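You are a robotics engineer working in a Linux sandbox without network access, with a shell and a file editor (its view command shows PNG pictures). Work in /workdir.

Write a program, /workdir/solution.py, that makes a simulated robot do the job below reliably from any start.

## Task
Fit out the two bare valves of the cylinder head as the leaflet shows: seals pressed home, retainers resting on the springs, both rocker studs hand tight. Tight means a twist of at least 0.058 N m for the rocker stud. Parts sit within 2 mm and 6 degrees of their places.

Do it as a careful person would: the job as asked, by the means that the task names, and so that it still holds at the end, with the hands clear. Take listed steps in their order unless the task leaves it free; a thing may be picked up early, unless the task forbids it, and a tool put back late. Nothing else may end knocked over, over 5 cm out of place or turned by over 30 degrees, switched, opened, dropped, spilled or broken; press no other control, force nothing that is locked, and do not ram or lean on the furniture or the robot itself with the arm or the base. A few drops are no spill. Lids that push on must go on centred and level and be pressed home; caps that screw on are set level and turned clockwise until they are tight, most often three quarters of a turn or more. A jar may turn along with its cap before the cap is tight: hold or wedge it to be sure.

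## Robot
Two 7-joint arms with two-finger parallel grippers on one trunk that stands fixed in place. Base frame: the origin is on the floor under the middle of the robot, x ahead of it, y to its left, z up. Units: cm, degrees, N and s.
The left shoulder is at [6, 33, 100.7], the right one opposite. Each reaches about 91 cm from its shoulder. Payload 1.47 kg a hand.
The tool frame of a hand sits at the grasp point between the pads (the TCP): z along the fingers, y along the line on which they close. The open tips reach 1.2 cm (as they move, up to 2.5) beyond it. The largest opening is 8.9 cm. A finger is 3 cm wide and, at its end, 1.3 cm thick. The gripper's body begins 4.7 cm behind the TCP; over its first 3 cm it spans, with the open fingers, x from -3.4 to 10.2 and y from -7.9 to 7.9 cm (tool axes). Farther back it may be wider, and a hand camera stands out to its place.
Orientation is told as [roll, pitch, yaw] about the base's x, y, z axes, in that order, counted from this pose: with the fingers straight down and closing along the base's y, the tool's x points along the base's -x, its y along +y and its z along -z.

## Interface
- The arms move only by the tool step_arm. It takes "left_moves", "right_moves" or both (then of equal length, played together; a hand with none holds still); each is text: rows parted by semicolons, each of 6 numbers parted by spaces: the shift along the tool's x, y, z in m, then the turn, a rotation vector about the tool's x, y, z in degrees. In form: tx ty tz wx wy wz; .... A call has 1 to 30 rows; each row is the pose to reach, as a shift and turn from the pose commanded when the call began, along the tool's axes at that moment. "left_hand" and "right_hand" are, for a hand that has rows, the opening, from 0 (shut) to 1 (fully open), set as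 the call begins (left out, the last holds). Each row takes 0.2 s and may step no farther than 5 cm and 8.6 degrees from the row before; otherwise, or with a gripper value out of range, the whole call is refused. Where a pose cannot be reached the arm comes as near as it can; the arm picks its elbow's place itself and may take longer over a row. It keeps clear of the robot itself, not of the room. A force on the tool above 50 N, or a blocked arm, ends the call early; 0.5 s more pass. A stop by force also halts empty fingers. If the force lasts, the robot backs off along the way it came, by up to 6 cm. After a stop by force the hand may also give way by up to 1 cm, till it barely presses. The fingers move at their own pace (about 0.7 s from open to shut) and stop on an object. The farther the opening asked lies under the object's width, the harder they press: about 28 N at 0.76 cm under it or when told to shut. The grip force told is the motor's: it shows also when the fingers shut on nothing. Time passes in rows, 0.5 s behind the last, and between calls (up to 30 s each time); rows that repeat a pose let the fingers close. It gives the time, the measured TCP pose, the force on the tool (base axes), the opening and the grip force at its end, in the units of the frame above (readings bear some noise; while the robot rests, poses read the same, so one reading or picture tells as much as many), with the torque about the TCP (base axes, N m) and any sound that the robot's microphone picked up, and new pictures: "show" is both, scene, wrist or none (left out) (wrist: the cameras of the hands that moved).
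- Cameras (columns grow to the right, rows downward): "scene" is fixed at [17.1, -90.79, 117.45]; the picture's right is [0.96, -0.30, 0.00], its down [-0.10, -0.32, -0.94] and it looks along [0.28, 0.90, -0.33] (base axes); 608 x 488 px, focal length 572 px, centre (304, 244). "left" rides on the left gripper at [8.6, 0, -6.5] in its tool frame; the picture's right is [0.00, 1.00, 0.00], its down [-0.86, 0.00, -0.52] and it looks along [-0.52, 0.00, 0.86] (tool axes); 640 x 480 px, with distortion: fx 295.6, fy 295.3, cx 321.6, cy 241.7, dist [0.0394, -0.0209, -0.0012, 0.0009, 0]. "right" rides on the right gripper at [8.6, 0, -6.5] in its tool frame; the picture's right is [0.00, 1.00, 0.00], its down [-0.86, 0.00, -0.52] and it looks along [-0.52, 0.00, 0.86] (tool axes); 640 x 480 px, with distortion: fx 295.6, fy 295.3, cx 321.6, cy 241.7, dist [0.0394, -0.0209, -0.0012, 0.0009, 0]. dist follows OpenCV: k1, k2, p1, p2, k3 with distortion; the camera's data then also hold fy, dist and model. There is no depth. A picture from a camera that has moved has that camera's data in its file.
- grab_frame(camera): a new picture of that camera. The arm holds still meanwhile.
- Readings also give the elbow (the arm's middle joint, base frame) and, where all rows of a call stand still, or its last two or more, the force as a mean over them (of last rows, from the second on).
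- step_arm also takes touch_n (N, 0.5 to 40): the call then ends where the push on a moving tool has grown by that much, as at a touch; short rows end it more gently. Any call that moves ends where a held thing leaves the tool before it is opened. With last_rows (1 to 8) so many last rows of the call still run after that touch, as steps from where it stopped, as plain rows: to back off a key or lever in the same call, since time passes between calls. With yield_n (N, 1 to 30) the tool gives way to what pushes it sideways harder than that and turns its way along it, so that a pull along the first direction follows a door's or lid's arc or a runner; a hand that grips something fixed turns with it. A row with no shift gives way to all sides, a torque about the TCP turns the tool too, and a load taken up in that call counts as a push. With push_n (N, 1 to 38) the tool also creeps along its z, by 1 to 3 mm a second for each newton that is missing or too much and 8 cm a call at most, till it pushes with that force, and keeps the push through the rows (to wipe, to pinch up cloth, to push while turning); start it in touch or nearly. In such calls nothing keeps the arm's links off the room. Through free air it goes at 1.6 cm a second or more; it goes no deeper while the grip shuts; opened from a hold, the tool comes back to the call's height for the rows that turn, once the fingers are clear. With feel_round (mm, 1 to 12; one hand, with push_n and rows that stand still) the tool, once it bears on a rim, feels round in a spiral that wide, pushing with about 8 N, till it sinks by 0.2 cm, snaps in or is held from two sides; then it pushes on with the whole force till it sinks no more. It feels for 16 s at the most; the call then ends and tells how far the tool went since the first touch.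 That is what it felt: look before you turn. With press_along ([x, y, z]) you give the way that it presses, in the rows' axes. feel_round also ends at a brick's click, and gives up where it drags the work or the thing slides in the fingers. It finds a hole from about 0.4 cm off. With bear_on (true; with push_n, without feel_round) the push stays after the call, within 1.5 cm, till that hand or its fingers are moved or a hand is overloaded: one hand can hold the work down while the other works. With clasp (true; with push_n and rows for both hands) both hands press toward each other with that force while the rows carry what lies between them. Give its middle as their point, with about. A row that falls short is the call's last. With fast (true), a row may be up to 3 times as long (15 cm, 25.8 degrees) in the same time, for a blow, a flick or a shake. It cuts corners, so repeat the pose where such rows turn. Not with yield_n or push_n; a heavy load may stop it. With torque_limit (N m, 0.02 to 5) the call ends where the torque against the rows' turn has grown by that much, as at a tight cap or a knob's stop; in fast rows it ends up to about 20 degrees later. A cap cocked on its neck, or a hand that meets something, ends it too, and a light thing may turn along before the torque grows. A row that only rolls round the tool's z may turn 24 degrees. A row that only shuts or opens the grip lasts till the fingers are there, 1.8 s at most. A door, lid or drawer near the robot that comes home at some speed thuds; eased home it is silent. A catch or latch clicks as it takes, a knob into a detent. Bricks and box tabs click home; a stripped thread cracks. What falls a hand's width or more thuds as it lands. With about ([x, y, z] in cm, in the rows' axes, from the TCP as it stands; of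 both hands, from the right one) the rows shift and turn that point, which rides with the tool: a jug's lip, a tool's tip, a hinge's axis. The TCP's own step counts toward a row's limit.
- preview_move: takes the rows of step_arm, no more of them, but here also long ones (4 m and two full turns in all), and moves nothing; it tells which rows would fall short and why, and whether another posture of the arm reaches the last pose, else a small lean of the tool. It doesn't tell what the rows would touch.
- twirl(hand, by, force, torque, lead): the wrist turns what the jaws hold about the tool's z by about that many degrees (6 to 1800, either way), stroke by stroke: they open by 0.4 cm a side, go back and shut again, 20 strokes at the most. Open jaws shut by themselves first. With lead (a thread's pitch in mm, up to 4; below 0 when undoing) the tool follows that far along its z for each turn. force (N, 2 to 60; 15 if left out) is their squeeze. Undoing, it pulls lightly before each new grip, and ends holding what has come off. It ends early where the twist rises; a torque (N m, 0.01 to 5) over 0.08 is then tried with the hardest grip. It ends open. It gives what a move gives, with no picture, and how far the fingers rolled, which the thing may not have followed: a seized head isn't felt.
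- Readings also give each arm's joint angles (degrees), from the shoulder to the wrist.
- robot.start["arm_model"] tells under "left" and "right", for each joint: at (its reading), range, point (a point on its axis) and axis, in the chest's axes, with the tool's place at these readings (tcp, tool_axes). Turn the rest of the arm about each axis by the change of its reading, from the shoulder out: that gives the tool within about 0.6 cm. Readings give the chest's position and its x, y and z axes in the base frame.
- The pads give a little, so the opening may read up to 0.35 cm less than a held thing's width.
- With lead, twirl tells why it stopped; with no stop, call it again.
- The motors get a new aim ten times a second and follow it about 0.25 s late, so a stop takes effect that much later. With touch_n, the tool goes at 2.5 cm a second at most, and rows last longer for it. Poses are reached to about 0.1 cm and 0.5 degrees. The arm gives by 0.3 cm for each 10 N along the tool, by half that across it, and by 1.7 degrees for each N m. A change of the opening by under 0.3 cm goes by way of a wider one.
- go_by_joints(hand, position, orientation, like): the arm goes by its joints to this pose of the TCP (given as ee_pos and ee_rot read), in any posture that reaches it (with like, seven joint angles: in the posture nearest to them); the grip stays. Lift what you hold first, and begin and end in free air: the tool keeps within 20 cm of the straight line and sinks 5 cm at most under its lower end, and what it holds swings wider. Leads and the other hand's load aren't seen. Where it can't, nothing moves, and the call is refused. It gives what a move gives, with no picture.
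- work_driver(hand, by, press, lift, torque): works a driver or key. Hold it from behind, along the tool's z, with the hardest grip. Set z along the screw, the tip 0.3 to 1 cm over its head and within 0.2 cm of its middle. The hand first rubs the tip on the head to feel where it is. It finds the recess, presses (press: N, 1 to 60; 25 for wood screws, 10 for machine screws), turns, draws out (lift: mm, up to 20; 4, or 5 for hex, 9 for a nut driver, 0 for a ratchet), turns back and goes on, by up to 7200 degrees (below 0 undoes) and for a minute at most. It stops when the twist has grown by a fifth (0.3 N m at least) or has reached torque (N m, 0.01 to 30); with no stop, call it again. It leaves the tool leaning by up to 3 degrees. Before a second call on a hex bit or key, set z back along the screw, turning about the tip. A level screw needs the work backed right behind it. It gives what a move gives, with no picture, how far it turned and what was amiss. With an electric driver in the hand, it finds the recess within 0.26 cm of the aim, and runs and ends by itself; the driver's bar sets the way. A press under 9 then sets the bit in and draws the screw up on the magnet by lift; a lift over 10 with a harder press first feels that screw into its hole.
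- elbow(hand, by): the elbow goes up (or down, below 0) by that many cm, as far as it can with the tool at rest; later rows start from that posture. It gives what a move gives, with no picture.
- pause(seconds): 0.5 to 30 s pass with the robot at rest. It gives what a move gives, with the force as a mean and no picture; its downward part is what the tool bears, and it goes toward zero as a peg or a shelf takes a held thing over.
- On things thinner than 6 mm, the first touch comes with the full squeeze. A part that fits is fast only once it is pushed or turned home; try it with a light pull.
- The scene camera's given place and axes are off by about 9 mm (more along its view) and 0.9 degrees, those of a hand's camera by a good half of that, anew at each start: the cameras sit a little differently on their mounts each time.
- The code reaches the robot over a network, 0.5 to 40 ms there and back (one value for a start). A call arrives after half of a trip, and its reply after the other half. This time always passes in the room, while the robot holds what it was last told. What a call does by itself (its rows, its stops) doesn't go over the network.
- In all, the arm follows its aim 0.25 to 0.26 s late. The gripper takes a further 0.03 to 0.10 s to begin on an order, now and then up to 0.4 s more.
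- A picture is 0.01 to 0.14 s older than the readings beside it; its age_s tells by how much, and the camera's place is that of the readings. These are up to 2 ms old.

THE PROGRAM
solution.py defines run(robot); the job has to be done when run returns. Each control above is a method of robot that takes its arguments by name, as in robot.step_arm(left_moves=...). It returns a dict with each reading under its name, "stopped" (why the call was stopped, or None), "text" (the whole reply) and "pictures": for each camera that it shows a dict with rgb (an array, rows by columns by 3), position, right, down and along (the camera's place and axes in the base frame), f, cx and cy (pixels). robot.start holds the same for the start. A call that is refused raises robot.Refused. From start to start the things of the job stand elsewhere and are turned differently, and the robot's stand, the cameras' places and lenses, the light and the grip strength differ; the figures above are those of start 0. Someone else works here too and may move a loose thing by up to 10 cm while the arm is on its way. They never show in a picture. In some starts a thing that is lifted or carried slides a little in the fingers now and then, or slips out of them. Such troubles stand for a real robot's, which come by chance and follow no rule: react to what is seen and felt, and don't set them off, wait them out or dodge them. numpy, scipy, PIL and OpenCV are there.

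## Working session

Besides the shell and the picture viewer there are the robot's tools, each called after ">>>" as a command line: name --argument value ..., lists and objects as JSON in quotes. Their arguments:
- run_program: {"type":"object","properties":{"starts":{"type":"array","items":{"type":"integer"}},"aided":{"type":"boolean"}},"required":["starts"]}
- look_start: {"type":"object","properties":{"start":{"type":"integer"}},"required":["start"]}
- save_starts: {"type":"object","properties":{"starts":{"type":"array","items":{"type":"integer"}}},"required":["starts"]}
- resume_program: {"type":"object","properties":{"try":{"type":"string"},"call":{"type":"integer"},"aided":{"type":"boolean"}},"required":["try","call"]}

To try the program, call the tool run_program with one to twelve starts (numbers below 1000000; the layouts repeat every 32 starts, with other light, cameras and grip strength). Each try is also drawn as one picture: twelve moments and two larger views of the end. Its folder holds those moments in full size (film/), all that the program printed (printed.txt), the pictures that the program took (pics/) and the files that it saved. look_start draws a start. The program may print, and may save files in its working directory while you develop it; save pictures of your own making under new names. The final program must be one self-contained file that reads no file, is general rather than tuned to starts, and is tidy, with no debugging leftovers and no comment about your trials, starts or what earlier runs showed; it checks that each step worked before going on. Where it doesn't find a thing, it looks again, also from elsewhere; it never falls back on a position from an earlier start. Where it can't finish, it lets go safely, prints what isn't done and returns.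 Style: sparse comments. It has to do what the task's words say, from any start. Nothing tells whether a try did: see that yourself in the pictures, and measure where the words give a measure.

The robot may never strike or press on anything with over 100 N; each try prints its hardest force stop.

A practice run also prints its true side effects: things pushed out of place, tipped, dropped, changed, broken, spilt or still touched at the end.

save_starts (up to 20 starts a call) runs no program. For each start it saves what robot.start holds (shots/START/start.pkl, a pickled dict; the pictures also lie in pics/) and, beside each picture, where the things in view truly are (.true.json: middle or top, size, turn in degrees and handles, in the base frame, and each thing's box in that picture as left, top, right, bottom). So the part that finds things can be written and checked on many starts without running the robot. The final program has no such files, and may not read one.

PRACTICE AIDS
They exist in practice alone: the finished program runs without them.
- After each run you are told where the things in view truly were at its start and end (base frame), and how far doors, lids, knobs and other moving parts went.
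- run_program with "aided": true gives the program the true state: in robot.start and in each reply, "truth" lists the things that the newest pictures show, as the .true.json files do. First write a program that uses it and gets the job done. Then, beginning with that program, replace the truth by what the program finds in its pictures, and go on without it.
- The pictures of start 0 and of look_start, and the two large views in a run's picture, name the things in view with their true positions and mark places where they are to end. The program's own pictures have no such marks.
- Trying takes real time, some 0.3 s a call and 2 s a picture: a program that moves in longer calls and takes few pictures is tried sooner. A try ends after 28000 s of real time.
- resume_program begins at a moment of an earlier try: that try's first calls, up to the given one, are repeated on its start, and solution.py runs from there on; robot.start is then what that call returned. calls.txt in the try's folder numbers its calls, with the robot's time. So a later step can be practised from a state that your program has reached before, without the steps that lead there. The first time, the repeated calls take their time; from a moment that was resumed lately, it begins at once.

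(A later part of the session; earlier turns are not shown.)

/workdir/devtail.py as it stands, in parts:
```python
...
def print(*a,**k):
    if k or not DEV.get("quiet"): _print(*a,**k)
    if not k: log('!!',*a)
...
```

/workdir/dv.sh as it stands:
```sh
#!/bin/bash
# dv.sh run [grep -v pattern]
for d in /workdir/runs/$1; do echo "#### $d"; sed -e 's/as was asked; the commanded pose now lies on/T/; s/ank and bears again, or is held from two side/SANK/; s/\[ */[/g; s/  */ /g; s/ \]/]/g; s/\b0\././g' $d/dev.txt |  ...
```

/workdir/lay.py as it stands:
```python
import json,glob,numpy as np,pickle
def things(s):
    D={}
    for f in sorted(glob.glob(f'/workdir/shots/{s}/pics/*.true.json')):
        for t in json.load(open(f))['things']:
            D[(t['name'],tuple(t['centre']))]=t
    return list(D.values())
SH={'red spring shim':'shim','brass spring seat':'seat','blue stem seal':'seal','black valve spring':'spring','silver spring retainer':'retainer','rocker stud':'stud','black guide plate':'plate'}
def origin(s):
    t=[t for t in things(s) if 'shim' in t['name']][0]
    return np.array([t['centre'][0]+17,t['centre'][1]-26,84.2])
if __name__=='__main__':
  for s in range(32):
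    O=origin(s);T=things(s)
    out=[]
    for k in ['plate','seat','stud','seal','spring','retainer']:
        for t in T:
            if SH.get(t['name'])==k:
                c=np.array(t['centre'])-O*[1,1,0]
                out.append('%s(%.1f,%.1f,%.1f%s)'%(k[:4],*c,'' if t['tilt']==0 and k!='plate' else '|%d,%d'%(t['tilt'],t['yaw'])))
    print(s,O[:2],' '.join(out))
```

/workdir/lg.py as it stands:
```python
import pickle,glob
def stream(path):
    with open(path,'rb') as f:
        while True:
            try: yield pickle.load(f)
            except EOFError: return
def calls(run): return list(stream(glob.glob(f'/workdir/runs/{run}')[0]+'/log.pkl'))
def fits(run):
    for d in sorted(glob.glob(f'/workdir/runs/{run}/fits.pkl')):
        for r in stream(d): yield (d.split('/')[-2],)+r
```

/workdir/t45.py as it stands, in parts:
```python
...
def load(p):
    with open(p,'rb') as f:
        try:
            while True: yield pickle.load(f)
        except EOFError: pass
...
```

```bash
cd /workdir; ./dv.sh '033_start287' 'hex|stroke' | tail -50; ./dv.sh '033_start291' 'hex|stroke|placed' | tail -40
```

```text
396 943 low [. .01 5.44] [.0, -.2, -.3] T [.09 .05 5.44] l2
398 947 low [-.02 -.05 .6] T [-.3, 1.1, 1.2] T [.09 .06 .64] l2
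399 951 low [-.15 -.12 -.] SANK [.2, -.3, .3] T [-.09 -.07 .04] l1
401 953 placed spring h3 s0.91 d [-.07 -.07 .] at [-.11 7.86 .32] l1.2 ERR [.03 -.01 -.04] l0
401 953 plan == spring [-10.8 8.2 -9.7] left b58 e3.7/-.0 c6.4(1.0,2.4,3.1) t33 gap1.3 way2 
403 970 pick spring h3 s0.66 d [-.1 .01 -.01] at [-13.4 8.1 -9.68] l90.1 ERR [-.06 -.04 .02] l90
405 974 pick off [-. .04 -.05] False
406 976 grip 3.16/3.10 28.3 [.6, -.9, -.6]
410 984 held spring h3 s0.61 d [-.02 -.03 -.18] at [.01 3.23 6.16] l0.3 ERR [.12 .02 -.] l179
411 985 low [.01 -. 5.43] [.4, -.7, -.3] T [-.11 -.01 5.49] l179
413 989 low [.13 -.05 .05] T [-.6, -.4, .2] T [-.01 -.03 -.01] l179
415 991 placed spring h2 s0.40 d [.06 -.02 .02] at [.05 3.21 .19] l0.3 ERR [.06 -. .03] l180
415 991 !! the right spring is not in its place
433 1030 placed spring h7 s0.69 d [-.03 . -.01] at [.01 8.05 .31] l2.2 ERR [.07 .06 -.05] l0
433 1030 placed seal h7 s0.43 d [.06 .04 -.01] at [.06 3.24 1.04] l0.6 ERR [.06 .05 -.02] l0
433 1030 REOPEN right seal
433 1030 placed seal h7 s0.43 d [.06 .04 -.01] at [.06 3.24 1.04] l0.6 ERR [.06 .05 -.02] l0
433 1030 placed spring h7 s0.68 d [-. .01 .01] at [.01 3.26 .18] l0.8 ERR [-. .03 .02] l180
433 1030 survey [7, 6, 15, 14, 4, 3, 7, 5, 14, 13, 6, 3] [50.51 -9.03 84.19] iner0.53 iner0.49 seal0.53
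440 1075 fish down [-.86 -.05 -.09] True 30 left
442 1077 fish in [-.56 -.06 .01] True [.4, 1.1, 1.1]
443 1078 fish grip .0 [-.3, -.6, .3]
444 1080 fish out [-3.16 -.05 .18] .0 (array([. , 3.2, 1.8]), 0, 137.0, array([-9.59797954, -16.95478832, -10.10633194]))
468 1129 placed spring h2 s0.66 d [-.02 -.04 -.04] at [.03 7.94 .28] l1.3 ERR [.08 .02 -.08] l0
468 1129 placed spring h2 s0.63 d [-.01 .01 -.01] at [.01 3.25 .16] l0.7 ERR [-.01 .03 .] l180
468 1129 placed seal h2 s0.24 d [-.01 .02 2.61] at [.02 3.23 3.66] l2.3 ERR [-.01 .03 2.6] l0
468 1129 placed retainer h2 s0.37 d [-.1 -.04 -.22] at [-.09 7.91 4.7] l0.4 ERR [16.9 10.21 14.18] l6
468 1129 survey [2, 4, 10, 15, 3, 5, 4, 6, 16, 16, 6, 8] [50.51 -9.03 84.19] iner0.48 seal0.51 iner0.40
475 1176 fish down [-.86 -.04 -.12] True 30 left
477 1178 fish in [-.7 -.15 -.] True [.1, .6, 1.5]
478 1179 fish grip .02 [-1.0, -.4, .9]
480 1182 fish out [-3.14 -.12 .16] .02 stopped in row 1 (left hand): the force on the tool changed (array([. , 3.2, 1.8]), 0, 137.0, array([-9.58403808, -16.82818288, -10
500 1231 placed spring h1 s0.64 d [-.02 -.05 -.03] at [.03 7.92 .3] l1.2 ERR [.08 . -.07] l0
500 1231 placed spring h1 s0.68 d [-. -.01 .01] at [.01 3.22 .18] l0.4 ERR [-. .01 .02] l180
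500 1231 placed seal h1 s0.26 d [-.01 -.02 2.57] at [-. 3.17 3.62] l1.6 ERR [-.01 -.01 2.56] l0
500 1231 survey [1, 4, 11, 15, 2, 3, 6, 4, 15, 13, 4, 3] [50.51 -9.03 84.2] iner0.47 iner0.47 seal0.53
507 1276 fish down [-.87 .02 -.13] True 30 left
509 1278 fish in [-.58 .04 .01] True [-.1, .2, .2]
510 1279 fish grip .0 [-.9, .1, .5]
512 1282 fish out [-3.11 .04 .07] .0 stopped in row 1 (left hand): the force on the tool changed (array([. , 3.2, 1.8]), 0, 137.0, array([-9.58259487, -18.98077218, -10.2
532 1329 placed spring h1 s0.70 d [-.04 -.05 -.04] at [-.01 7.92 .28] l0.8 ERR [.06 .01 -.08] l0
532 1329 placed spring h1 s0.70 d [-.01 -.01 -.] at [.01 3.21 .17] l0.5 ERR [-.01 . .01] l180
532 1329 placed seal h1 s0.22 d [-.01 . 2.6] at [.01 3.21 3.65] l1.8 ERR [-.01 .02 2.59] l0
532 1329 survey [1, 3, 9, 11, 2, 2, 4, 2, 10, 15, 4, 3] [50.51 -9.03 84.2] iner0.47 iner0.45 seal0.57
536 1367 fish down [-.94 .02 -.06] True 30 right
538 1370 fish in [-.76 . -.05] True [-.1, .4, .5]
539 1370 fish grip .0 [.1, .1, -.5]
541 1374 fish out [-3.1 -.1 .07] .0 stopped in row 2 (right hand): the force on the tool changed (array([. , 8. , 1.8]), 0, 117.0, array([-9.45701667, 16.91706433, -10.06
547 1388 !! not done: fit the right seal, fit the right spring, fit the left retainer, fit the right retainer
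547 1388 end real 3831 cpu 2159
 58 136 low [-.05 -.07 5.57] [.2, -.2, -.7] T [-.1 -.05 5.46] l2
 60 140 low [.02 .01 -.] T [.4, .6, .2] T [-. -.06 -.04] l0
 62 142 plan == seat [-17. 21.2 -8.2] left b0 e0.3/.0 c2.0(1.1,.2,.7) t0 gap1.3 way2 
 64 145 pick seat h2 s1.21 d [-.01 .02 .01] at [-16.99 21.24 -8.59] l3.3 ERR [.01 .01 .] l0
 67 150 pick off [-.05 .03 -.05] False
 68 151 grip 2.13/2.02 28.0 [.6, .2, .7]
 71 156 held seat h5 s1.20 d [-.02 .04 -.01] at [-.15 3.27 6.16] l0.2 ERR [.05 -.03 .05] l1
 73 158 low [.02 -.03 5.75] [.0, .3, .2] T [. -.01 5.71] l1
 75 161 low [.07 .03 1.51] T [.0, .4, .2] T [. -.01 1.51] l1
 76 169 low [-.01 .04 -.03] SANK [-.7, .4, .8] T [.01 -.01 .01] l1
 78 172 plan == stud [-10.4 -27. -8.3] right b11 e4.5/-.1 c1.4(.2,.3,.7) t11 gap1.3 way2 
 83 186 pick stud h5 s0.85 d [-.03 -.04 -.] at [-10.46 -27.02 -11.18] l0.4 ERR [-.05 -.01 .05] l0
 86 191 pick off [.08 .02 .09] False
 87 192 grip .93/.86 28.3 [.0, .1, -.9]
 90 197 held stud h5 s0.75 d [.01 .01 -.03] at [4.45 7.86 3.39] l0.4 ERR [-.03 -.05 .01] l1
 92 199 low [.03 -.02 .9] [.3, -.4, -.8] T [.02 -.06 .83] l1
 94 202 low [.08 -.07 -.01] T [-.1, .1, .1] T [.02 .04 .03] l0
 95 211 low [-.03 -.01 .01] SANK [1.0, -.6, 1.0] T [-. .02 .03] l0
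 97 213 plan == stud [-24.5 9.7 -10.4] right b45 e3.1/-.5 c10.0(2.9,6.1,1.0) t51 gap1.3 way2 REST [-16. -37. -8.]
 99 222 pick stud h0 s0.88 d [-.03 .08 .] at [-21.65 9.81 -10.19] l93.7 ERR [.03 .09 .02] l96
101 226 pick off [.01 .02 .04] False
102 227 grip .97/.86 27.8 [1.1, -.3, .9]
105 230 !! the stud slipped from the fingers
123 274 survey [4, 2, 11, 14, 4, 3, 2, 2, 11, 10, 3, 1] [60.46 1.09 84.21] seal1.07 seal1.04 ring1.00 ring1.00 iner0.52 iner0.48 stud0.52
123 274 plan == stud [2.7 -31.7 -8.3] right b6 e4.5/-.1 c1.4(.1,.1,.9) t5 gap1.3 way2 
128 311 pick stud h0 s0.09 d [-1. .31 .] at [1.68 -31.37 -11.19] l0.5 ERR [-2.91 -39.35 -13.37] l0
128 311 !! the stud is not where it was
145 352 survey [7, 4, 14, 13, 7, 3, 2, 4, 15, 15, 5, 7] [60.47 1.1 84.21] seal1.07 seal1.04 ring1.03 ring0.99 iner0.56 iner0.50 stud0.66
145 352 !! there is no way to take the stud
165 421 survey [6, 3, 15, 11, 6, 3, 5, 5, 13, 16, 6, 8] [60.46 1.1 84.21] seal1.02 seal1.01 ring1.03 ring1.00 iner0.49 iner0.46
165 421 !! no stud is in sight
182 486 survey [5, 4, 15, 13, 4, 3, 1, 4, 11, 15, 2, 3] [60.46 1.09 84.21] seal1.06 seal1.05 ring1.01 ring0.96 iner0.52 iner0.47 stud0.50
182 486 plan == stud [2.8 30.2 -9.6] left b58 e4.8/.3 c3.9(.8,1.2,1.9) t29 gap1.3 way2 REST [-12. 38. -8.]
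184 520 pick stud h0 s0.01 d [.52 .24 -.01] at [5.85 31.57 -10.69] l68.9 ERR [-1.24 22.44 -14.74] l0
184 520 !! the stud is not where it was
200 560 survey [1, 3, 10, 11, 2, 2, 4, 2, 11, 14, 4, 3] [60.46 1.1 84.21] seal1.06 seal1.05 ring1.03 ring1.00 iner0.54 iner0.48 stud0.64
200 560 !! there is no way to take the stud
215 628 survey [7, 5, 13, 13, 7, 3, 8, 5, 15, 14, 4, 3] [60.47 1.1 84.21] seal1.06 seal1.05 ring1.04 ring0.99 iner0.57 iner0.52
219 665 !! not done: fit the right stud, screw in the left stud, screw in the right stud, tighten the left stud, tighten the right stud, fit the left seal, fit the right 
219 665 end real 2131 cpu 805
```

```bash
cd /workdir; cat t46.py; cat t45.py; python3 -c "import build;build.load()"; NB=1 python3 t46.py 033_start291 99 108 stud; sed -n 100,108p runs/033_start291/calls.txt | cut -c1-400; ls runs/033_start291 runs/033_start291/pics | head -60
```

```text
from lg import *
import sys,numpy as np
from lay import origin
s=int(sys.argv[1].split('start')[1]);o=origin(s%32)
for n,name,kw,r in calls(sys.argv[1]):
    if int(sys.argv[2])<=n<=int(sys.argv[3]) and 't' in r:
        side='left' if 'left_moves' in kw else 'right'
        print(n,r['t'],np.round(r[side+'_ee_pos']-o,1),r[side+'_ee_rot'],r[side+'_finger_gap'],r[side+'_force'],r.get('heard'),[(np.round(t['centre']-o,1).tolist(),t['tilt']) for t in r.get('truth',[]) if sys.argv[4] in t['name']])
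import pickle,sys,glob,numpy as np
def load(p):
    with open(p,'rb') as f:
        try:
            while True: yield pickle.load(f)
        except EOFError: pass
for d in sorted(glob.glob('runs/'+sys.argv[1])):
    L={n:(name,kw,r) for n,name,kw,r in load(d+'/log.pkl')}
    for l in open(d+'/dev.txt'):
        if 'slipped' in l:
            n=int(l.split()[0]);name,kw,r=L[n];side='left' if 'left_moves' in kw else 'right'
            g=max(m for m in L if m<n and L[m][1].get(side+'_hand')==0)
            print(d[5:],l.split('the ')[1].split(' slipped')[0],'dt %.1f'%(r['t']-L[g][2]['t']),'rise %.1f'%(r[side+'_ee_pos'][2]-L[g][2][side+'_ee_pos'][2]),'gap',r[side+'_finger_gap'],(r['stopped'] or '')[:70],r.get('heard'))
99 222.3 [-26.5   9.7  -2.4] [0.4, 51.4, -179.0] 2.12 [-0.2, -0.2, 0.5] None [([-24.6, 9.7, -10.4], 96), ([4.6, 8.0, 5.1], 0)]
100 225.1 [-26.7   9.9  -7.1] [1.0, 48.9, -178.9] 2.12 [-0.4, 0.2, -0.7] None [([-24.6, 9.7, -10.4], 96), ([4.6, 8.0, 5.1], 0)]
101 226.4 [-26.6   9.8  -8.2] [0.4, 48.7, -179.4] 2.12 [0.4, 0.0, -0.2] None [([-24.6, 9.7, -10.4], 96), ([4.6, 8.0, 5.1], 0)]
102 227.4 [-26.6   9.8  -8.2] [0.6, 48.2, -179.3] 0.97 [1.1, -0.3, 0.9] None [([-24.7, 9.7, -10.4], 96), ([4.6, 8.0, 5.1], 0)]
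103 228.7 [-26.8   9.8  -2.4] [0.6, 48.6, -179.2] 0.0 [-0.1, 0.0, -0.7] None [([-30.9, 9.6, -14.9], 165), ([4.6, 8.0, 5.1], 0)]
104 229.6 [-26.8   9.9  -2.5] [0.5, 48.8, -179.3] 0.0 [-0.4, 0.3, -0.2] thud [([-44.8, 21.6, -83.3], 89), ([4.6, 8.0, 5.1], 0)]
105 230.3 [-26.7   9.7  -2.4] [0.5, 48.8, -179.3] 0.0 [0.2, -0.7, 0.3] None [([-44.7, 21.5, -83.4], 96), ([4.6, 8.0, 5.1], 0)]
106 233.7 [-26.8   9.9   4.7] [0.4, 48.8, -179.3] 0.0 [0.2, -0.6, 0.2] None [([-44.7, 21.5, -83.4], 96), ([4.6, 8.0, 5.1], 0)]
107 234.8 [-26.8   9.9   4.7] [0.5, 48.8, -179.3] 0.0 [-0.7, 0.0, 0.6] None [([-44.7, 21.5, -83.4], 96), ([4.6, 8.0, 5.1], 0)]
108 238.4 [-24.7 -22.3   6.2] [0.4, 12.4, 90.1] 8.85 [-0.2, 0.3, 0.1] None [([-44.7, 21.5, -83.4], 96), ([4.6, 8.0, 5.1], 0)]
100 225.1 s step_arm
101 226.4 s step_arm
102 227.4 s step_arm
103 228.7 s step_arm
104 229.6 s step_arm
105 230.3 s step_arm
106 233.7 s step_arm
107 234.8 s elbow
108 238.4 s step_arm
runs/033_start291:
calls.txt
dev.txt
film
film.png
fits.pkl
log.pkl
pics
printed.txt
solution.py
states.pkl
surveys.pkl

runs/033_start291/pics:
000_left.json
000_left.png
000_right.json
000_right.png
000_scene.json
000_scene.png
004_right.json
004_right.png
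005_right.json
005_right.png
007_right.json
007_right.png
008_right.json
008_right.png
010_right.json
010_right.png
011_right.json
011_right.png
015_left.json
015_left.png
017_left.json
017_left.png
018_left.json
018_left.png
019_left.json
019_left.png
021_left.json
021_left.png
022_left.json
022_left.png
031_left.json
031_left.png
039_left.json
039_left.png
047_left.json
047_left.png
049_left.json
049_left.png
057_left.json
057_left.png
058_left.json
058_left.png
064_left.json
064_left.png
067_left.json
067_left.png
```

```bash
cd /workdir; cat src/e_arm.py
```

```text
# ---------------------------------------------------------------- arms

class Arm:
    """One arm. Every move starts from the latest reading, so errors do not add up."""

    def __init__(self, robot, side, calibration):
        self.robot, self.side, self.calibration = robot, side, calibration
        self.sign = 1 if side == "left" else -1
        self.model = robot.start["arm_model"][side]
        self.base = np.array(robot.start["chest position"]) + self.model["point"][0]
        self.held = self.taken = self.grip = None
        self.width, self.heard, self.barred = 0.0, "", []
        self.note(robot.start)

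    def note(self, reply):
        """Takes in a reply. The joint angles give the TCP with less noise than its own reading."""
        model, side = self.model, self.side
        tcp = np.array(model["tcp"], float)
        for now, then, point, axis in [*zip(reply[side + "_joint angles"], model["at"], model["point"], model["axis"])][::-1]:
            tcp = point + about(np.array(axis), now - then) @ (tcp - point)
        tcp = reply["chest position"] + tcp @ np.array(reply["chest axes"])
        self.reading = (0.75 * tcp + 0.25 * np.array(reply[side + "_ee_pos"]),
                        Rotation.from_euler("xyz", reply[side + "_ee_rot"], degrees=True).as_matrix() @ DOWN)
        self.reply, self.gap, self.stopped = reply, reply[side + "_finger_gap"], reply.get("stopped") or ""
        self.position, self.axes = self.calibration.to_head(*self.reading)

    def view(self):
        return View(self.reply, self.side, self.reading)

    @property
    def shoulder(self):
        return self.calibration.to_head(self.base)[0]

    def outward(self, position, axes):
        """The yaw at which the camera faces away from the shoulder, mid-range for the wrist."""
        way = position - 24.7 * axes[..., 2] - self.shoulder
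        return np.degrees(np.arctan2(way[..., 1], way[..., 0])) + 180

    def twist(self, position, axes):
        yaw = np.degrees(np.arctan2(-axes[..., 1, 0] - axes[..., 0, 1], axes[..., 1, 1] - axes[..., 0, 0]))
        return wrap(yaw - self.outward(position, axes))

    def to_wrist(self, position, axes):
        fingers = axes[..., 2]
        way = position - 24.7 * fingers - self.shoulder
        return way - 7.6 * unit(way - fingers * np.sum(way * fingers, -1, keepdims=True))

    def effort(self, position, axes):
        """Nil in the middle of the arm's range, endless beyond it; the elbow is taken to be up."""
        way = self.to_wrist(position, axes)
        stretch, ahead = norm(way), unit(way)
        up, sag = unit(Z - ahead * ahead[..., 2:]), np.arccos(np.minimum(stretch / 71, 1))[..., None]
        forearm, under = ahead * np.cos(sag) - up * np.sin(sag), -ahead * np.sin(sag) - up * np.cos(sag)
        bend, twist = np.sum(axes[..., 2] * under, -1), self.twist(position, axes)
        roll = np.degrees(np.arctan2(*[np.sum(forearm * axes[..., k], -1) for k in (1, 0)]))
        twist = np.maximum(np.abs(twist), np.abs(twist + wrap(roll - twist)) - 5)
        out = (stretch > 64.2) | (stretch < 19) | (twist > 155) | (bend < -0.3)
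        for spot, barred in self.barred:
            out = out | (norm(position - spot) < 8) & ((axes * barred).sum((-1, -2)) > 2.7)
        inward = -self.sign * unit(way[..., :2])[..., 1]
        return np.where(out, np.inf, ramp(stretch, 61, 64) ** 2 + ramp(-stretch, -30, -19) ** 2 + 2 * ramp(-bend, -0.35, 0.3) ** 2
                        + ramp(inward, 0.82, 0.97) ** 2 + 0.5 * (np.maximum(twist - 70, 0) / 70) ** 3)

    def path(self, start, end, pace=4.5, turn_pace=8.0):
        """Poses from one pose to another; the wrist turns the way that its range allows."""
        twists = [self.twist(*start), self.twist(*end)]
        wrist = self.sign * self.reply[self.side + "_joint angles"][6]
        for k, (position, axes) in enumerate((start, end)):
            if abs(wrist - twists[k]) > 250 and np.trace(axes.T @ self.axes) > 2.9:
                twists[k] += np.copysign(360, wrist)
        yaws = np.array(twists) + [self.outward(*start), self.outward(*end)]
        turned = np.hypot(yaws[1] - yaws[0], angle(start[1][:, 2], end[1][:, 2]))
        count = int(np.ceil(max(norm(end[0] - start[0]) / pace, turned / turn_pace, 1)))
        while True:
            poses = [(start[0] + t * (end[0] - start[0]),
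                      frame_of(-unit((1 - t) * start[1][:, 2] + t * end[1][:, 2]))
                      @ hand_axes((1 - t) * yaws[0] + t * yaws[1], 0)) for t in np.linspace(0, 1, count + 1)]
            if all(np.trace(a[1].T @ b[1]) > 1 + 2 * np.cos(np.radians(turn_pace + 0.2)) for a, b in zip(poses, poses[1:])):
                return poses[1:]
            count += 1

    def rows(self, poses):
        rows, last = [], np.zeros(3)
        for position, axes in poses:
            vector = Rotation.from_matrix(self.axes.T @ axes).as_rotvec(degrees=True)
            last = min((vector + k * unit(vector) for k in (0, -360, 360)), key=lambda option: norm(option - last))
            rows.append(" ".join(f"{v:.5f}" for v in (*(position - self.position) @ self.axes / 100, *last)))
        return ";".join(rows)

    def step(self, poses, gap=None, **options):
        options[self.side + "_moves"] = self.rows(poses)
        if gap is not None:
            options[self.side + "_hand"] = float(np.clip(gap / 8.9, 0, 1))
        try:
            self.note(self.robot.step_arm(**options))
        except self.robot.Refused as refusal:
            raise Trouble(f"a move was refused: {refusal}") from None
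        self.heard += str(self.reply.get("heard", ""))
        if self.held and (self.gap < self.width - 0.6 or "left the tool" in self.stopped):
            name, self.held = self.held.shape.name, None
            raise Lost(f"the {name} slipped from the fingers")

    @property
    def pose(self):
        return self.position, self.axes

    @property
    def load(self):
        """The held part where it is now."""
        return self.held.moved(*self.pose)

    def go(self, *stops, gap=None, look=False, pace=4.5, **options):
        """Moves through the poses, or until a touch that comes twice; with look, returns the picture taken at the last one."""
        stops, touch = list(stops), np.inf
        while stops:
            poses, ends = [], []
            for start, end in zip([self.pose] + stops, stops):
                poses += self.path(start, end, pace)
                ends.append(len(poses))
            count = min(len(poses), 21)
            shown = look and count == len(poses)
            self.step(poses[:count] + poses[-1:] * shown, gap, **options, **{"show": "wrist"} if shown else {})
            position, axes = poses[count - 1]
            if self.stopped and "touch_n" in options or "left the tool" in self.stopped:
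                if norm(self.position - touch) < 0.4 or "limit" in self.stopped:
                    return None
                touch, count = self.position, int(re.search(r"row (\d+)", self.stopped)[1]) - 1
            elif self.stopped or norm(self.position - position) > 1.3 or np.trace(axes.T @ self.axes) < 2.99:
                if "touch_n" in options:
                    return None
                if self.stopped:
                    raise Trouble(f"the {self.side} arm was held up: {self.stopped}")
                raise Short(f"the {self.side} arm fell short")
            stops = [stop for stop, end in zip(stops, ends) if end > count]
        if look:
            view = self.view()
            view.holes = self.calibration.place(view)
            self.position, self.axes = view.tool
            return view

    def shift(self, way, **options):
        return self.go((self.position + way, self.axes), **options)

    def settle(self, position, axes):
        """Goes to the pose until a touch, and again while it is off; tells how far off it remains."""
        for _ in range(3):
            self.go((position, axes), touch_n=3, pace=0.3)
            if self.stopped or np.abs(self.position - position).max() < 0.11:
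                break
        return norm(self.position - position)

    def reaches(self, stops):
        """Asks the robot whether the arm can go through these poses."""
        poses = [pose for start, end in zip([self.pose] + stops, stops) for pose in self.path(start, end, 25, 50)]
        try:
            text = self.robot.preview_move(**{self.side + "_moves": self.rows(poses)})["text"]
            if "fall short" in text: log(text[:200])  #DEV
            return "fall short" not in text
        except self.robot.Refused:
            return True

    def pulled_in(self, positions, axes, limit):
        """The positions, drawn toward the shoulder where the arm would have to stretch beyond the limit."""
        for _ in range(4):
            excess = np.maximum(norm(self.to_wrist(positions, axes)) - limit, 0)
            positions = positions + unit((self.shoulder - positions) * [1, 1, 0]) * excess[..., None]
        return positions

    def over(self, start, end, parts, held=None):
        """The stops on a low way from pose to pose that keeps the hand, and what it holds, clear of everything."""
        points = np.r_[finger_points(self.gap, 1), BODY, held.place(held.shape.faces) if held else BODY[:1]]
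        direct, axes = map(np.array, zip(start, *self.path(start, end, 2.2, 8)))
        grid = self.pulled_in(direct + np.arange(0, 25, 1.5)[:, None, None] * Z, axes, 63.4)
        grid[0, [0, -1]] = start[0], end[0]
        free = np.array([np.minimum(clearance(world, parts), world[..., 2] - TABLE - 5).min(1)
                         for world in (row[:, None] + points @ axes.swapaxes(1, 2) for row in grid)])
        needs = np.minimum(*[free[0, k] + 0.15 * norm(grid - direct[k]) - 0.1 for k in (0, -1)])
        tight = free < np.clip(needs, 0.6, 2.5)
        levels = np.minimum(np.logical_or.accumulate(tight[::-1]).sum(0), len(grid) - 1)
        corners = [0]
        while (k := corners[-1]) < len(levels) - 1:
            slopes = (levels[k + 1:] - levels[k]) / np.arange(1, len(levels) - k)
            corners.append(len(levels) - 1 - slopes[::-1].argmax())
        return [(grid[levels[k], k], axes[k]) for k in corners if levels[k]] + [end]

    def eye_at(self, eye, yaw, tilt):
        """The pose that brings the camera there, or as near as the arm reaches."""
        axes = hand_axes(yaw, tilt)
        return self.pulled_in(eye - axes @ self.calibration.mount(self.side)[0], axes, 62.5), axes

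    def parked(self):
        spot = self.shoulder + [32, 34 * self.sign, 4]
        return spot, hand_axes(self.outward(spot, DOWN) + np.clip(self.twist(*self.pose), -120, 120), 0)

    @property
    def wound(self):
        """Whether the shoulder or the wrist has swung over into a posture that has little range left."""
        _, second, third, _, fifth, sixth, _ = self.reply[self.side + "_joint angles"]
        return abs(third) > (90 if second < 0 else 140) or abs(fifth) > 125 or sixth < -35

    def ease(self):
        """Raises an elbow that has drifted aside."""
        if 35 < abs(self.reply[self.side + "_joint angles"][2]) < 90:
            with suppress(self.robot.Refused):
                self.note(self.robot.elbow(hand=self.side, by=20))

    def unwind(self):
        """Goes by the joints to the parking place, in a posture with range to spare."""
        spot, turned = self.parked()[0], about(Z, self.calibration.state[3] * 180 / np.pi)
        position = self.reading[0] + turned @ (spot - self.position)
        rotation = Rotation.from_matrix(turned @ hand_axes(self.outward(spot, DOWN), 0) @ DOWN)
        log('unwind', self.side, self.reply[self.side + '_joint angles'])  #DEV
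        with suppress(self.robot.Refused):
            self.note(self.robot.go_by_joints(hand=self.side, position=list(position), like=[-45, 20, 0, 90, 0, 70, 0],
                                              orientation=list(rotation.as_euler("xyz", degrees=True))))
        log('   ->', self.reply[self.side + '_joint angles'], self.stopped)  #DEV
```

```bash
cd /workdir; cat > t48.py <<'E'
import glob,re,sys
for d in sorted(glob.glob('runs/0[123]*')):
    try: L=open(d+'/dev.txt').read().split('\n')
    except: continue
    plan=None
    for i,l in enumerate(L):
        if ' plan ' in l: plan=l
        if ' grip ' in l and plan and sys.argv[1] in plan and 'fish' not in l:
            m=re.search(r'\[([^\]]*)\]',plan); z=float(m[1].split()[2])
            if len(sys.argv)>2 and not z<float(sys.argv[2]): continue
            nx=' '.join(L[i+1:i+2])
            print(d[5:],int(d.split('start')[1])%32,re.sub(r'\s+',' ',plan.split('==')[1])[:88],l.split('grip')[1][:11],'SLIP' if 'slipped' in nx else '')
E
python3 t48.py stud -9.5
```

```text
020_start3 3  stud [-24.5 9.7 -10.4] right b-32 e1.0/-0.6 c5.5(1.5,2.6,1.3) t64 gap1.3 way2   1.99/1.84  
022_start107 11  stud [-24.6 10.6 -10.4] right b-32 e4.4/-0.8 c7.4(2.9,2.9,0.8) t64 gap1.3 way2   0.96/0.86  
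022_start109 13  stud [-10.2 0.7 -10.4] left b-114 e2.6/0.1 c10.7(1.6,2.0,0.3) t17 gap1.3 way5 REST [-24  1.98/1.84  
022_start109 13  stud [-24.3 22.1 -10.4] right b58 e3.6/0.2 c5.9(2.2,1.5,1.9) t38 gap1.3 way2   0.97/0.86  
022_start113 17  stud [-10.3 5.5 -10.4] left b-114 e2.1/0.3 c10.5(1.4,2.0,0.3) t18 gap1.3 way5 REST [-24  2.00/1.84  
022_start113 17  stud [-24. 18. -10.4] right b58 e3.6/0.2 c5.9(2.2,1.5,1.9) t38 gap1.3 way2   0.93/0.86  
022_start119 23  stud [-24. 7.2 -10.4] right b-32 e3.2/-0.7 c6.4(1.9,2.9,1.3) t63 gap1.3 way2   0.96/0.86  
028_start131 3  stud [-24.6 9.7 -10.4] right b-32 e3.2/-0.7 c5.4(1.9,2.9,0.6) t64 gap1.3 way2   0.97/0.86  
028_start140 12  stud [-10.2 1. -10.4] right b-122 e3.0/-0.3 c15.0(2.1,3.1,1.7) t28 gap0.7 way5 REST [-2  1.89/1.84  
028_start140 12  stud [-24. 16.1 -10.4] right b-58 e3.6/-0.2 c6.4(2.2,2.2,2.0) t38 gap1.3 way2   0.98/0.86  
028_start151 23  stud [-24. 7.2 -10.4] right b-32 e4.4/-0.8 c8.0(2.9,2.8,1.2) t63 gap1.3 way2   0.94/0.86  
030_start202 10  stud [-25.2 8.5 -10.4] right b-52 e4.0/-0.4 c7.6(2.3,3.4,1.5) t43 gap1.3 way2   0.97/0.86  
030_start210 18  stud [ -4.9 -30.9 -10.4] right b105 e4.5/-0.2 c9.1(0.9,0.9,0.2) t8 gap1.3 way2 REST [-2  0.98/0.86  
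030_start210 18  stud [-24. 20.1 -10.4] left b58 e3.6/0.2 c6.0(2.2,1.6,2.0) t38 gap1.3 way2   0.96/0.86  
030_start212 20  stud [-23.9 13.4 -10.3] left b-58 e4.0/-0.3 c6.6(2.3,2.3,1.9) t37 gap1.3 way2   0.98/0.86  
030_start214 22  stud [-21.7 17.8 -10.3] right b90 e2.9/1.0 c14.6(3.7,1.3,0.9) t11 gap1.3 way2 REST [-24  5.87/5.85  
030_start214 22  stud [-24.2 11.9 -10.4] right b58 e4.1/0.5 c12.5(4.8,3.0,3.4) t38 gap1.3 way2 REST [-24  0.96/0.86  
030_start220 28  stud [-24.6 6.6 -10.4] left b58 e3.6/0.2 c7.8(2.2,3.1,2.1) t37 gap1.3 way2   0.96/0.86  
031_start224 0  stud [-24.6 3.8 -10.4] left b58 e3.6/0.2 c8.6(2.2,3.7,2.4) t38 gap1.3 way2   0.00/0.86  
031_start224 0  stud [-23.7 0.9 -10.4] left b58 e3.6/-0.2 c9.0(2.2,4.3,2.2) t38 gap1.3 way2   0.95/0.86  SLIP
031_start224 0  stud [-24.9 11.4 -10.3] right b58 e4.0/0.3 c8.3(2.3,3.5,2.5) t37 gap1.3 way2   0.97/0.86  SLIP
031_start224 0  stud [-25.5 11.9 -10.4] right b58 e4.0/0.3 c8.7(2.3,3.6,2.5) t38 gap1.3 way2   0.96/0.86  
031_start236 12  stud [-10.2 0.9 -10.4] right b122 e3.0/-0.3 c15.4(2.1,2.6,2.3) t27 gap1.3 way5 REST [-2  1.79/1.84  
031_start236 12  stud [-23.9 16.1 -10.4] right b58 e3.6/-0.2 c6.7(2.2,2.4,2.1) t38 gap1.3 way2   0.96/0.86  
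031_start239 15  stud [-12.4 -5.2 -10.4] left b78 e0.5/-0.2 c12.8(7.7,4.3,0.5) t49 gap1.3 way5 REST [-24  2.59/2.64  
031_start239 15  stud [-22.9 4.5 -10.4] right b90 e2.0/-0.6 c9.9(1.5,0.6,0.2) t6 gap1.3 way2 REST [-24.   1.99/1.84  
031_start239 15  stud [-23.9 4. -10.4] right b58 e3.6/0.2 c6.5(2.2,1.9,2.5) t38 gap1.3 way2   0.95/0.86  
031_start241 17  stud [-10.3 5.6 -10.3] left b114 e2.6/0.1 c12.1(1.7,1.9,0.4) t18 gap1.3 way5 REST [-24.  2.01/1.84  
031_start241 17  stud [-24. 18. -10.4] left b58 e3.6/-0.2 c7.1(2.2,2.9,2.0) t38 gap1.3 way2   0.97/0.86  
032_start256 0  stud [-24.6 3.8 -10.4] left b58 e4.0/0.3 c9.5(2.3,3.7,3.2) t38 gap1.3 way2 REST [-24. 0  0.96/0.86  
032_start259 3  stud [-24.5 9.7 -10.4] right b58 e3.6/0.2 c9.0(2.2,3.5,3.3) t37 gap1.3 way2 REST [-24.   0.94/0.86  SLIP
032_start267 11  stud [-24.6 10.6 -10.4] left b58 e4.1/0.5 c12.1(4.8,4.4,2.5) t38 gap1.3 way2 REST [-24.  0.98/0.86  
032_start268 12  stud [-10.2 0.9 -10.3] right b122 e3.0/-0.3 c16.8(2.1,2.7,0.5) t28 gap1.3 way5 REST [-2  1.97/1.84  
032_start268 12  stud [-23.9 15.9 -10.4] right b114 e5.0/0.0 c12.2(0.8,1.0,0.4) t18 gap1.3 way2 REST [-2  0.94/0.86  
032_start268 12  stud [-24. 15.9 -10.4] right b105 e4.5/0.2 c11.6(0.9,0.8,0.4) t8 gap1.3 way2 REST [-24.  0.97/0.86  
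032_start268 12  stud [-23.9 16. -10.4] left b58 e3.6/0.2 c8.4(2.2,3.0,3.0) t38 gap1.3 way2 REST [-24. -  0.96/0.86  
032_start269 13  stud [-10.2 0.7 -10.3] left b114 e2.1/0.3 c11.6(1.5,2.1,0.3) t18 gap1.3 way5 REST [-24.  2.00/1.84  
032_start269 13  stud [-24. 22. -10.4] left b58 e3.6/0.2 c6.1(2.2,1.5,2.4) t38 gap1.3 way2 REST [-24. -1  0.95/0.86  
032_start273 17  stud [-10.3 5.5 -10.3] left b114 e2.6/0.1 c12.7(1.7,1.9,0.4) t18 gap1.3 way5 REST [-24.  2.02/1.84  
032_start273 17  stud [-23.9 18. -10.4] left b52 e3.2/-0.6 c9.8(5.0,2.9,2.0) t44 gap1.3 way2 REST [-16.   0.96/0.86  
032_start275 19  stud [-24.3 5. -10.4] left b58 e1.4/0.0 c9.3(2.0,3.5,3.4) t38 gap1.3 way2 REST [-24. 18  2.01/1.84  
032_start279 23  stud [-24. 7.2 -10.3] right b38 e4.1/-0.6 c10.1(2.2,6.8,0.7) t57 gap1.3 way2 REST [-24.  0.97/0.86  
033_start265 9  stud [-21.6 -18.6 -10.4] left b90 e1.0/0.0 c17.2(4.7,2.9,0.3) t20 gap0.7 way2 REST [-16  1.76/1.84  
033_start265 9  stud [-15.9 38. -10.4] right b52 e4.0/-0.4 c8.2(2.3,4.0,1.5) t44 gap1.3 way2 REST [-16.  0.94/0.86  
033_start291 3  stud [-24.5 9.7 -10.4] right b45 e3.1/-0.5 c10.0(2.9,6.1,1.0) t51 gap1.3 way2 REST [-16  0.97/0.86  SLIP
033_start300 12  stud [-10.2 0.9 -10.4] right b122 e2.0/-0.0 c15.3(3.9,2.2,0.7) t25 gap1.3 way5 REST [-1  2.03/1.84  
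033_start300 12  stud [-15.9 38.1 -10.4] left b52 e4.0/-0.4 c7.4(2.3,3.4,1.4) t44 gap1.3 way2 REST [-16.  0.94/0.86  
033_start311 23  stud [-23.9 7.2 -10.4] right b38 e4.4/-0.8 c11.1(3.3,6.7,0.7) t58 gap1.3 way2 REST [-16  0.95/0.86  
```

```bash
cd /workdir; python3 t45.py '03[0-3]*'; grep -n "STUD" src/c_shape.py | head; sed -n 1,110p src/c_shape.py
```

```text
030_start193 shim dt 5.7 rise 15.9 gap 0.0  None
030_start193 seat dt 4.5 rise 9.3 gap 0.03  None
030_start193 seat dt 3.1 rise 5.9 gap 0.02  None
030_start193 stud dt 3.8 rise 2.0 gap 0.0  None
030_start193 stud dt 2.8 rise 5.9 gap 0.01  None
030_start193 seal dt 5.4 rise 18.6 gap 0.0  None
030_start193 spring dt 4.3 rise 11.3 gap 0.0  None
030_start193 retainer dt 1.3 rise 6.1 gap 0.01  None
030_start196 guide plate dt 7.4 rise 13.1 gap 0.0  None
030_start196 seat dt 4.9 rise 13.9 gap 0.0  None
030_start196 stud dt 2.7 rise 5.9 gap 0.01  None
030_start196 stud dt 4.1 rise 13.4 gap 0.0  None
030_start196 spring dt 3.9 rise 12.2 gap 0.01  None
030_start196 retainer dt 4.1 rise 13.5 gap 0.02  None
030_start196 retainer dt 3.3 rise 4.9 gap 0.0  None
030_start199 shim dt 5.6 rise 15.9 gap 0.0  None
030_start199 guide plate dt 6.0 rise 13.0 gap 0.0  None
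030_start199 stud dt 4.5 rise 16.6 gap 0.0  None
030_start199 seal dt 4.0 rise 13.3 gap 0.0  None
030_start199 seal dt 4.1 rise 12.3 gap 0.0  None
030_start199 retainer dt 5.7 rise 17.0 gap 0.01  None
030_start199 retainer dt 5.1 rise 18.8 gap 0.01  None
030_start199 retainer dt 3.2 rise 4.4 gap 0.04  None
030_start202 guide plate dt 3.0 rise 6.1 gap 0.01  None
030_start202 seat dt 4.0 rise 14.6 gap 0.01  None
030_start202 stud dt 6.1 rise 15.8 gap 0.0  None
030_start202 spring dt 7.1 rise 18.3 gap 0.01  None
030_start202 spring dt 0.7 rise 0.0 gap 0.0  None
030_start202 retainer dt 4.0 rise 13.5 gap 0.03  None
030_start210 shim dt 4.2 rise 12.8 gap 0.02  None
030_start210 seat dt 4.9 rise 13.7 gap 0.0  None
030_start210 seat dt 3.9 rise 13.8 gap 0.0  None
030_start210 stud dt 4.3 rise 15.5 gap 0.0  None
030_start210 seal dt 6.4 rise 18.2 gap 0.0  None
030_start210 spring dt 3.9 rise 12.1 gap 0.01  None
030_start210 retainer dt 4.3 rise 13.1 gap 0.04  None
030_start212 shim dt 5.3 rise 16.1 gap 0.01  None
030_start212 guide plate dt 4.4 rise 13.6 gap 0.0  None
030_start212 seat dt 5.4 rise 16.7 gap 0.0  None
030_start212 seal dt 5.2 rise 18.4 gap 0.0  None
030_start212 seal dt 2.6 rise 5.5 gap 0.01 stopped in row 3 (left hand): the held thing left the tool; the comman None
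030_start212 spring dt 7.9 rise 18.6 gap 0.0  None
030_start212 spring dt 4.0 rise 10.5 gap 0.02  None
030_start212 retainer dt 4.6 rise 12.6 gap 0.0  None
030_start214 guide plate dt 4.6 rise 11.7 gap 0.0  None
030_start214 seat dt 4.1 rise 14.8 gap 0.01  None
030_start214 stud dt 2.9 rise 8.0 gap 0.01  None
030_start214 seal dt 5.2 rise 18.5 gap 0.0  None
030_start214 spring dt 4.9 rise 11.0 gap 0.01  None
030_start214 spring dt 4.2 rise 12.7 gap 0.0  thud
030_start214 retainer dt 3.9 rise 10.9 gap 0.0  None
030_start214 retainer dt 4.7 rise 11.1 gap 0.01  thud
030_start220 guide plate dt 7.0 rise 13.0 gap 0.02  None
030_start220 seat dt 7.4 rise 15.7 gap 0.01  None
030_start220 stud dt 1.1 rise 5.9 gap 0.0  None
030_start220 stud dt 4.5 rise 10.7 gap 0.02  None
030_start220 seal dt 4.3 rise 16.2 gap 0.01  None
030_start220 seal dt 5.5 rise 13.8 gap 0.0  None
030_start220 spring dt 0.8 rise 0.2 gap 0.0  None
030_start220 retainer dt 2.8 rise 6.0 gap 0.0  None
031_start224 stud dt 3.2 rise 12.5 gap 0.0 stopped in row 8 (left hand): the held thing left the tool; the comman None
031_start224 stud dt 2.8 rise 6.2 gap 0.01  None
031_start236 guide plate dt 2.3 rise 5.9 gap 0.0  None
031_start236 guide plate dt 2.2 rise 6.1 gap 0.03  None
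031_start236 guide plate dt 2.9 rise 6.1 gap 0.02  None
031_start236 guide plate dt 2.2 rise 6.0 gap 0.0  None
031_start236 guide plate dt 2.6 rise 5.7 gap 0.0  None
031_start236 guide plate dt 2.2 rise 6.1 gap 0.01  None
031_start255 seat dt 3.3 rise 16.7 gap 0.0 stopped in row 6 (right hand): the held thing left the tool; the comma None
031_start255 spring dt 2.6 rise 5.9 gap 0.05  None
031_start255 retainer dt 3.0 rise 17.2 gap 0.03  None
031_start255 retainer dt 9.8 rise 13.9 gap 0.0 stopped in row 5 (left hand): the held thing left the tool; the comman thud
032_start259 shim dt 10.7 rise 10.3 gap 2.01 stopped in row 4 (left hand): the force on the tool changed by as much None
032_start259 seat dt 3.5 rise 16.5 gap 0.0 stopped in row 7 (left hand): the held thing left the tool; the comman None
032_start259 stud dt 1.5 rise 6.1 gap 0.0  None
032_start268 seat dt 1.4 rise 6.1 gap 0.03  None
032_start273 guide plate dt 2.8 rise 5.8 gap 0.0  None
032_start273 seat dt 2.7 rise 5.8 gap 0.0  None
033_start261 spring dt 2.7 rise 5.9 gap 0.0  None
033_start265 spring dt 3.3 rise 5.0 gap 0.0  None
033_start280 seal dt 3.3 rise 7.4 gap 0.0 stopped in row 7 (left hand): the held thing left the tool; the comman None
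033_start280 retainer dt 2.9 rise 16.1 gap 0.02 stopped in row 7 (left hand): the held thing left the tool; the comman thud
033_start280 retainer dt 1.7 rise 4.9 gap 1.99  None
033_start291 stud dt 2.9 rise 5.9 gap 0.0  None
033_start311 retainer dt 3.0 rise 17.2 gap 0.0 stopped in row 6 (left hand): the held thing left the tool; the comman thud
22:         (0, FITTED, 1.6, 4.85), (STUD_X, FITTED, 0.5, 6.9),
166:STUD = Round("stud", "steel", 0.5, [(0, 0.43, 0, 1.5), (0, 0.92, 1.5, 2.28), (0, 0.43, 2.28, 5.85)], [5.0, 4.0, 2.0])
# ---------------------------------------------------------------- shapes

def outside(*excess):
    """Signed distance to a solid, from how far a point exceeds it along each of its axes."""
    return np.sqrt(sum(np.maximum(e, 0) ** 2 for e in excess)) + np.minimum(reduce(np.maximum, excess), 0)


def beyond(value, low, high):
    return np.maximum(low - value, value - high)


def nearest(values, choices):
    """For each value, the index of the nearest of the rising choices."""
    choices = np.asarray(choices)
    return np.searchsorted((choices[1:] + choices[:-1]) / 2, values)


PEGS = [-9.5, -4.9, -0.15, 4.7, 9.2, 12.6, 16.6, 21.2, 26.0]
# Rows of upright cylinders: x, their y, radius, top.
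POSTS = [(RACK_X, PEGS, [0.85, 0.85, 1, 1, 0.6, 0.6, 1.05, 1.05, 1.05], [-8.9] * 4 + [-9.2] * 2 + [-8.6] * 3),
         (RACK_X, PEGS[:2] + PEGS[6:], [0.45] * 2 + [0.6] * 3, [-8.4] * 2 + [-8.15] * 3),
         (0, FITTED, 1.6, 4.85), (STUD_X, FITTED, 0.5, 6.9),
         (0, sorted([*FITTED, *VALVES.values()]), 0.435, STEM_TOP), (0, sorted(VALVES.values()), 0.675, GUIDE_TOP)]
CORNER, CELL = np.array([-30, -47, -12.2]), 0.25


def room_model(x, y, z):
    """Distance to the table, the rack, the head and what stands round them."""
    ends = np.abs(y) - 25
    down, out = 0.46 * (x + 9.75) - 0.888 * (z + 4.4), -0.888 * (x + 9.75) - 0.46 * (z + 4.4)
    basin = outside(beyond(x, -4.6, 8.4), ends + 1, -z)
    solids = [
        z - TABLE, 0.9 * (19.5 + 0.4 * np.maximum(z, 0) - x), outside(y + 44, z - 6), outside(47 - y, z + 8),
        outside(np.abs(x - RACK_X) - 2.8, beyond(y, -27.6, 29), z - RACK_TOP),
        outside(np.abs(x - RACK_X) - 1.3, np.abs(y + 23.2) - 2, z + 8.4),
        np.maximum(outside(beyond(x, -5.7, 9.4), ends, z - 1.06), -basin),
        outside(np.maximum(out, 0.868 * (z + 4.4) - 0.496 * (x + 9.75)), x + 5, ends),
        outside(np.hypot(down - 2.5, np.abs(np.abs(y) - 11.2) - 9) - 2.2, beyond(out, -1, 0.4)),
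        outside(beyond(x, -8.8, 0), np.abs(np.abs(y) - 18) - 2, z + 10.2),
        outside(beyond(x, 3.4, 5.8), np.abs(y - 5.585) - 3.7, z - BOSS_TOP),
        outside(beyond(x, 3.4, 5.9), np.abs(y - FITTED[nearest(y, FITTED)]) - 1.35, z - 3.45),
        outside(beyond(x, 3.4, 7.9), np.abs(y - FITTED[nearest(y, FITTED)]) - 1.35, beyond(z, 2.8, 3.45))]
    for row_x, row_y, radius, top in POSTS:
        k = nearest(y, row_y)
        row_y, radius, top = (np.broadcast_to(v, len(row_y))[k] for v in (row_y, radius, top))
        solids.append(outside(np.hypot(x - row_x, y - row_y) - radius, z - top))
    return reduce(np.minimum, solids)


@cache
def room_grid():
    xs, ys, zs = [low + CELL * np.arange(count) for low, count in zip(CORNER, (208, 390, 96))]
    return np.array([room_model(x, ys[:, None], zs) for x in xs], np.float32)


def room_distance(points):
    return map_coordinates(room_grid(), np.moveaxis((points - CORNER) / CELL, -1, 0), order=1, mode="nearest")


def ring(radius, height, count):
    """Points round the z axis, and the steps between them."""
    a = (np.arange(count) + 0.5) * 2 * np.pi / count
    return (np.c_[radius * np.cos(a), radius * np.sin(a), np.full(count, height)],
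            np.c_[-np.sin(a), np.cos(a), np.zeros(count)] * 2 * np.pi * radius / count)


def line(start, end, spacing=0.3):
    start, end = np.array(start, float), np.array(end, float)
    count = int(np.ceil(norm(end - start) / spacing))
    step = (end - start) / count
    return start + (np.arange(count) + 0.5)[:, None] * step, np.tile(step, (count, 1))


def joined(pieces):
    return [np.concatenate(column) for column in zip(*pieces)]


class Round:
    """A part made of tubes (bore radius, outer radius, bottom, top) that stand on its origin."""

    round, anchor = True, 0 * Z

    def __init__(self, name, colour, sure, tubes, holds, drop=0.0, plain=0.0):
        self.name, self.colour, self.sure, self.tubes, self.drop = name, colour, sure, tubes, drop
        self.holds = [(height, 2 * outer, low, high) for height in holds for _, outer, low, high in tubes if low < height < high]
        self.radius, self.height = max(tube[1] for tube in tubes), tubes[-1][3]
        self.middle = Z * self.height / 2
        rims = [(tubes[0][0], 0), (tubes[-1][0], self.height)] + [(tube[1], z) for tube in tubes for z in tube[2:]]
        self.rims = joined(ring(r, z, int(12 + 16 * r)) for r, z in rims if r)
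        faces, around = [], []
        for inner, outer, low, high in tubes:
            for z in line([low], [high], 0.5)[0][:, 0]:
                faces += [ring(outer, z, 14)[0]] * (high - low > 0.3)
                around.append(ring(outer + 0.3, z, 28)[0])
            faces += [ring((inner + outer) / 2, z, 14)[0] for z in (low, high)]
            around += [ring(outer - 0.2, z, 10)[0] for z in (low - 0.35, high + 0.35)]
        self.faces, self.around = np.concatenate(faces), np.concatenate(around)
        self.plain = self.faces[:, 2] < plain

    def distance(self, points, solid=False):
        r, z = np.hypot(points[..., 0], points[..., 1]), points[..., 2]
        return np.min([outside(beyond(r, -9 if solid or not inner else inner, outer), beyond(z, low, high))
                       for inner, outer, low, high in self.tubes], 0)

    def edges(self, eye):
        pieces = [self.rims]
        for _, outer, low, high in self.tubes:
            if high - low > 0.3 and norm(eye[:2]) > 1.2 * outer:
                for side in (-1, 1):
                    a = np.arctan2(eye[1], eye[0]) + side * np.arccos(outer / norm(eye[:2]))
```

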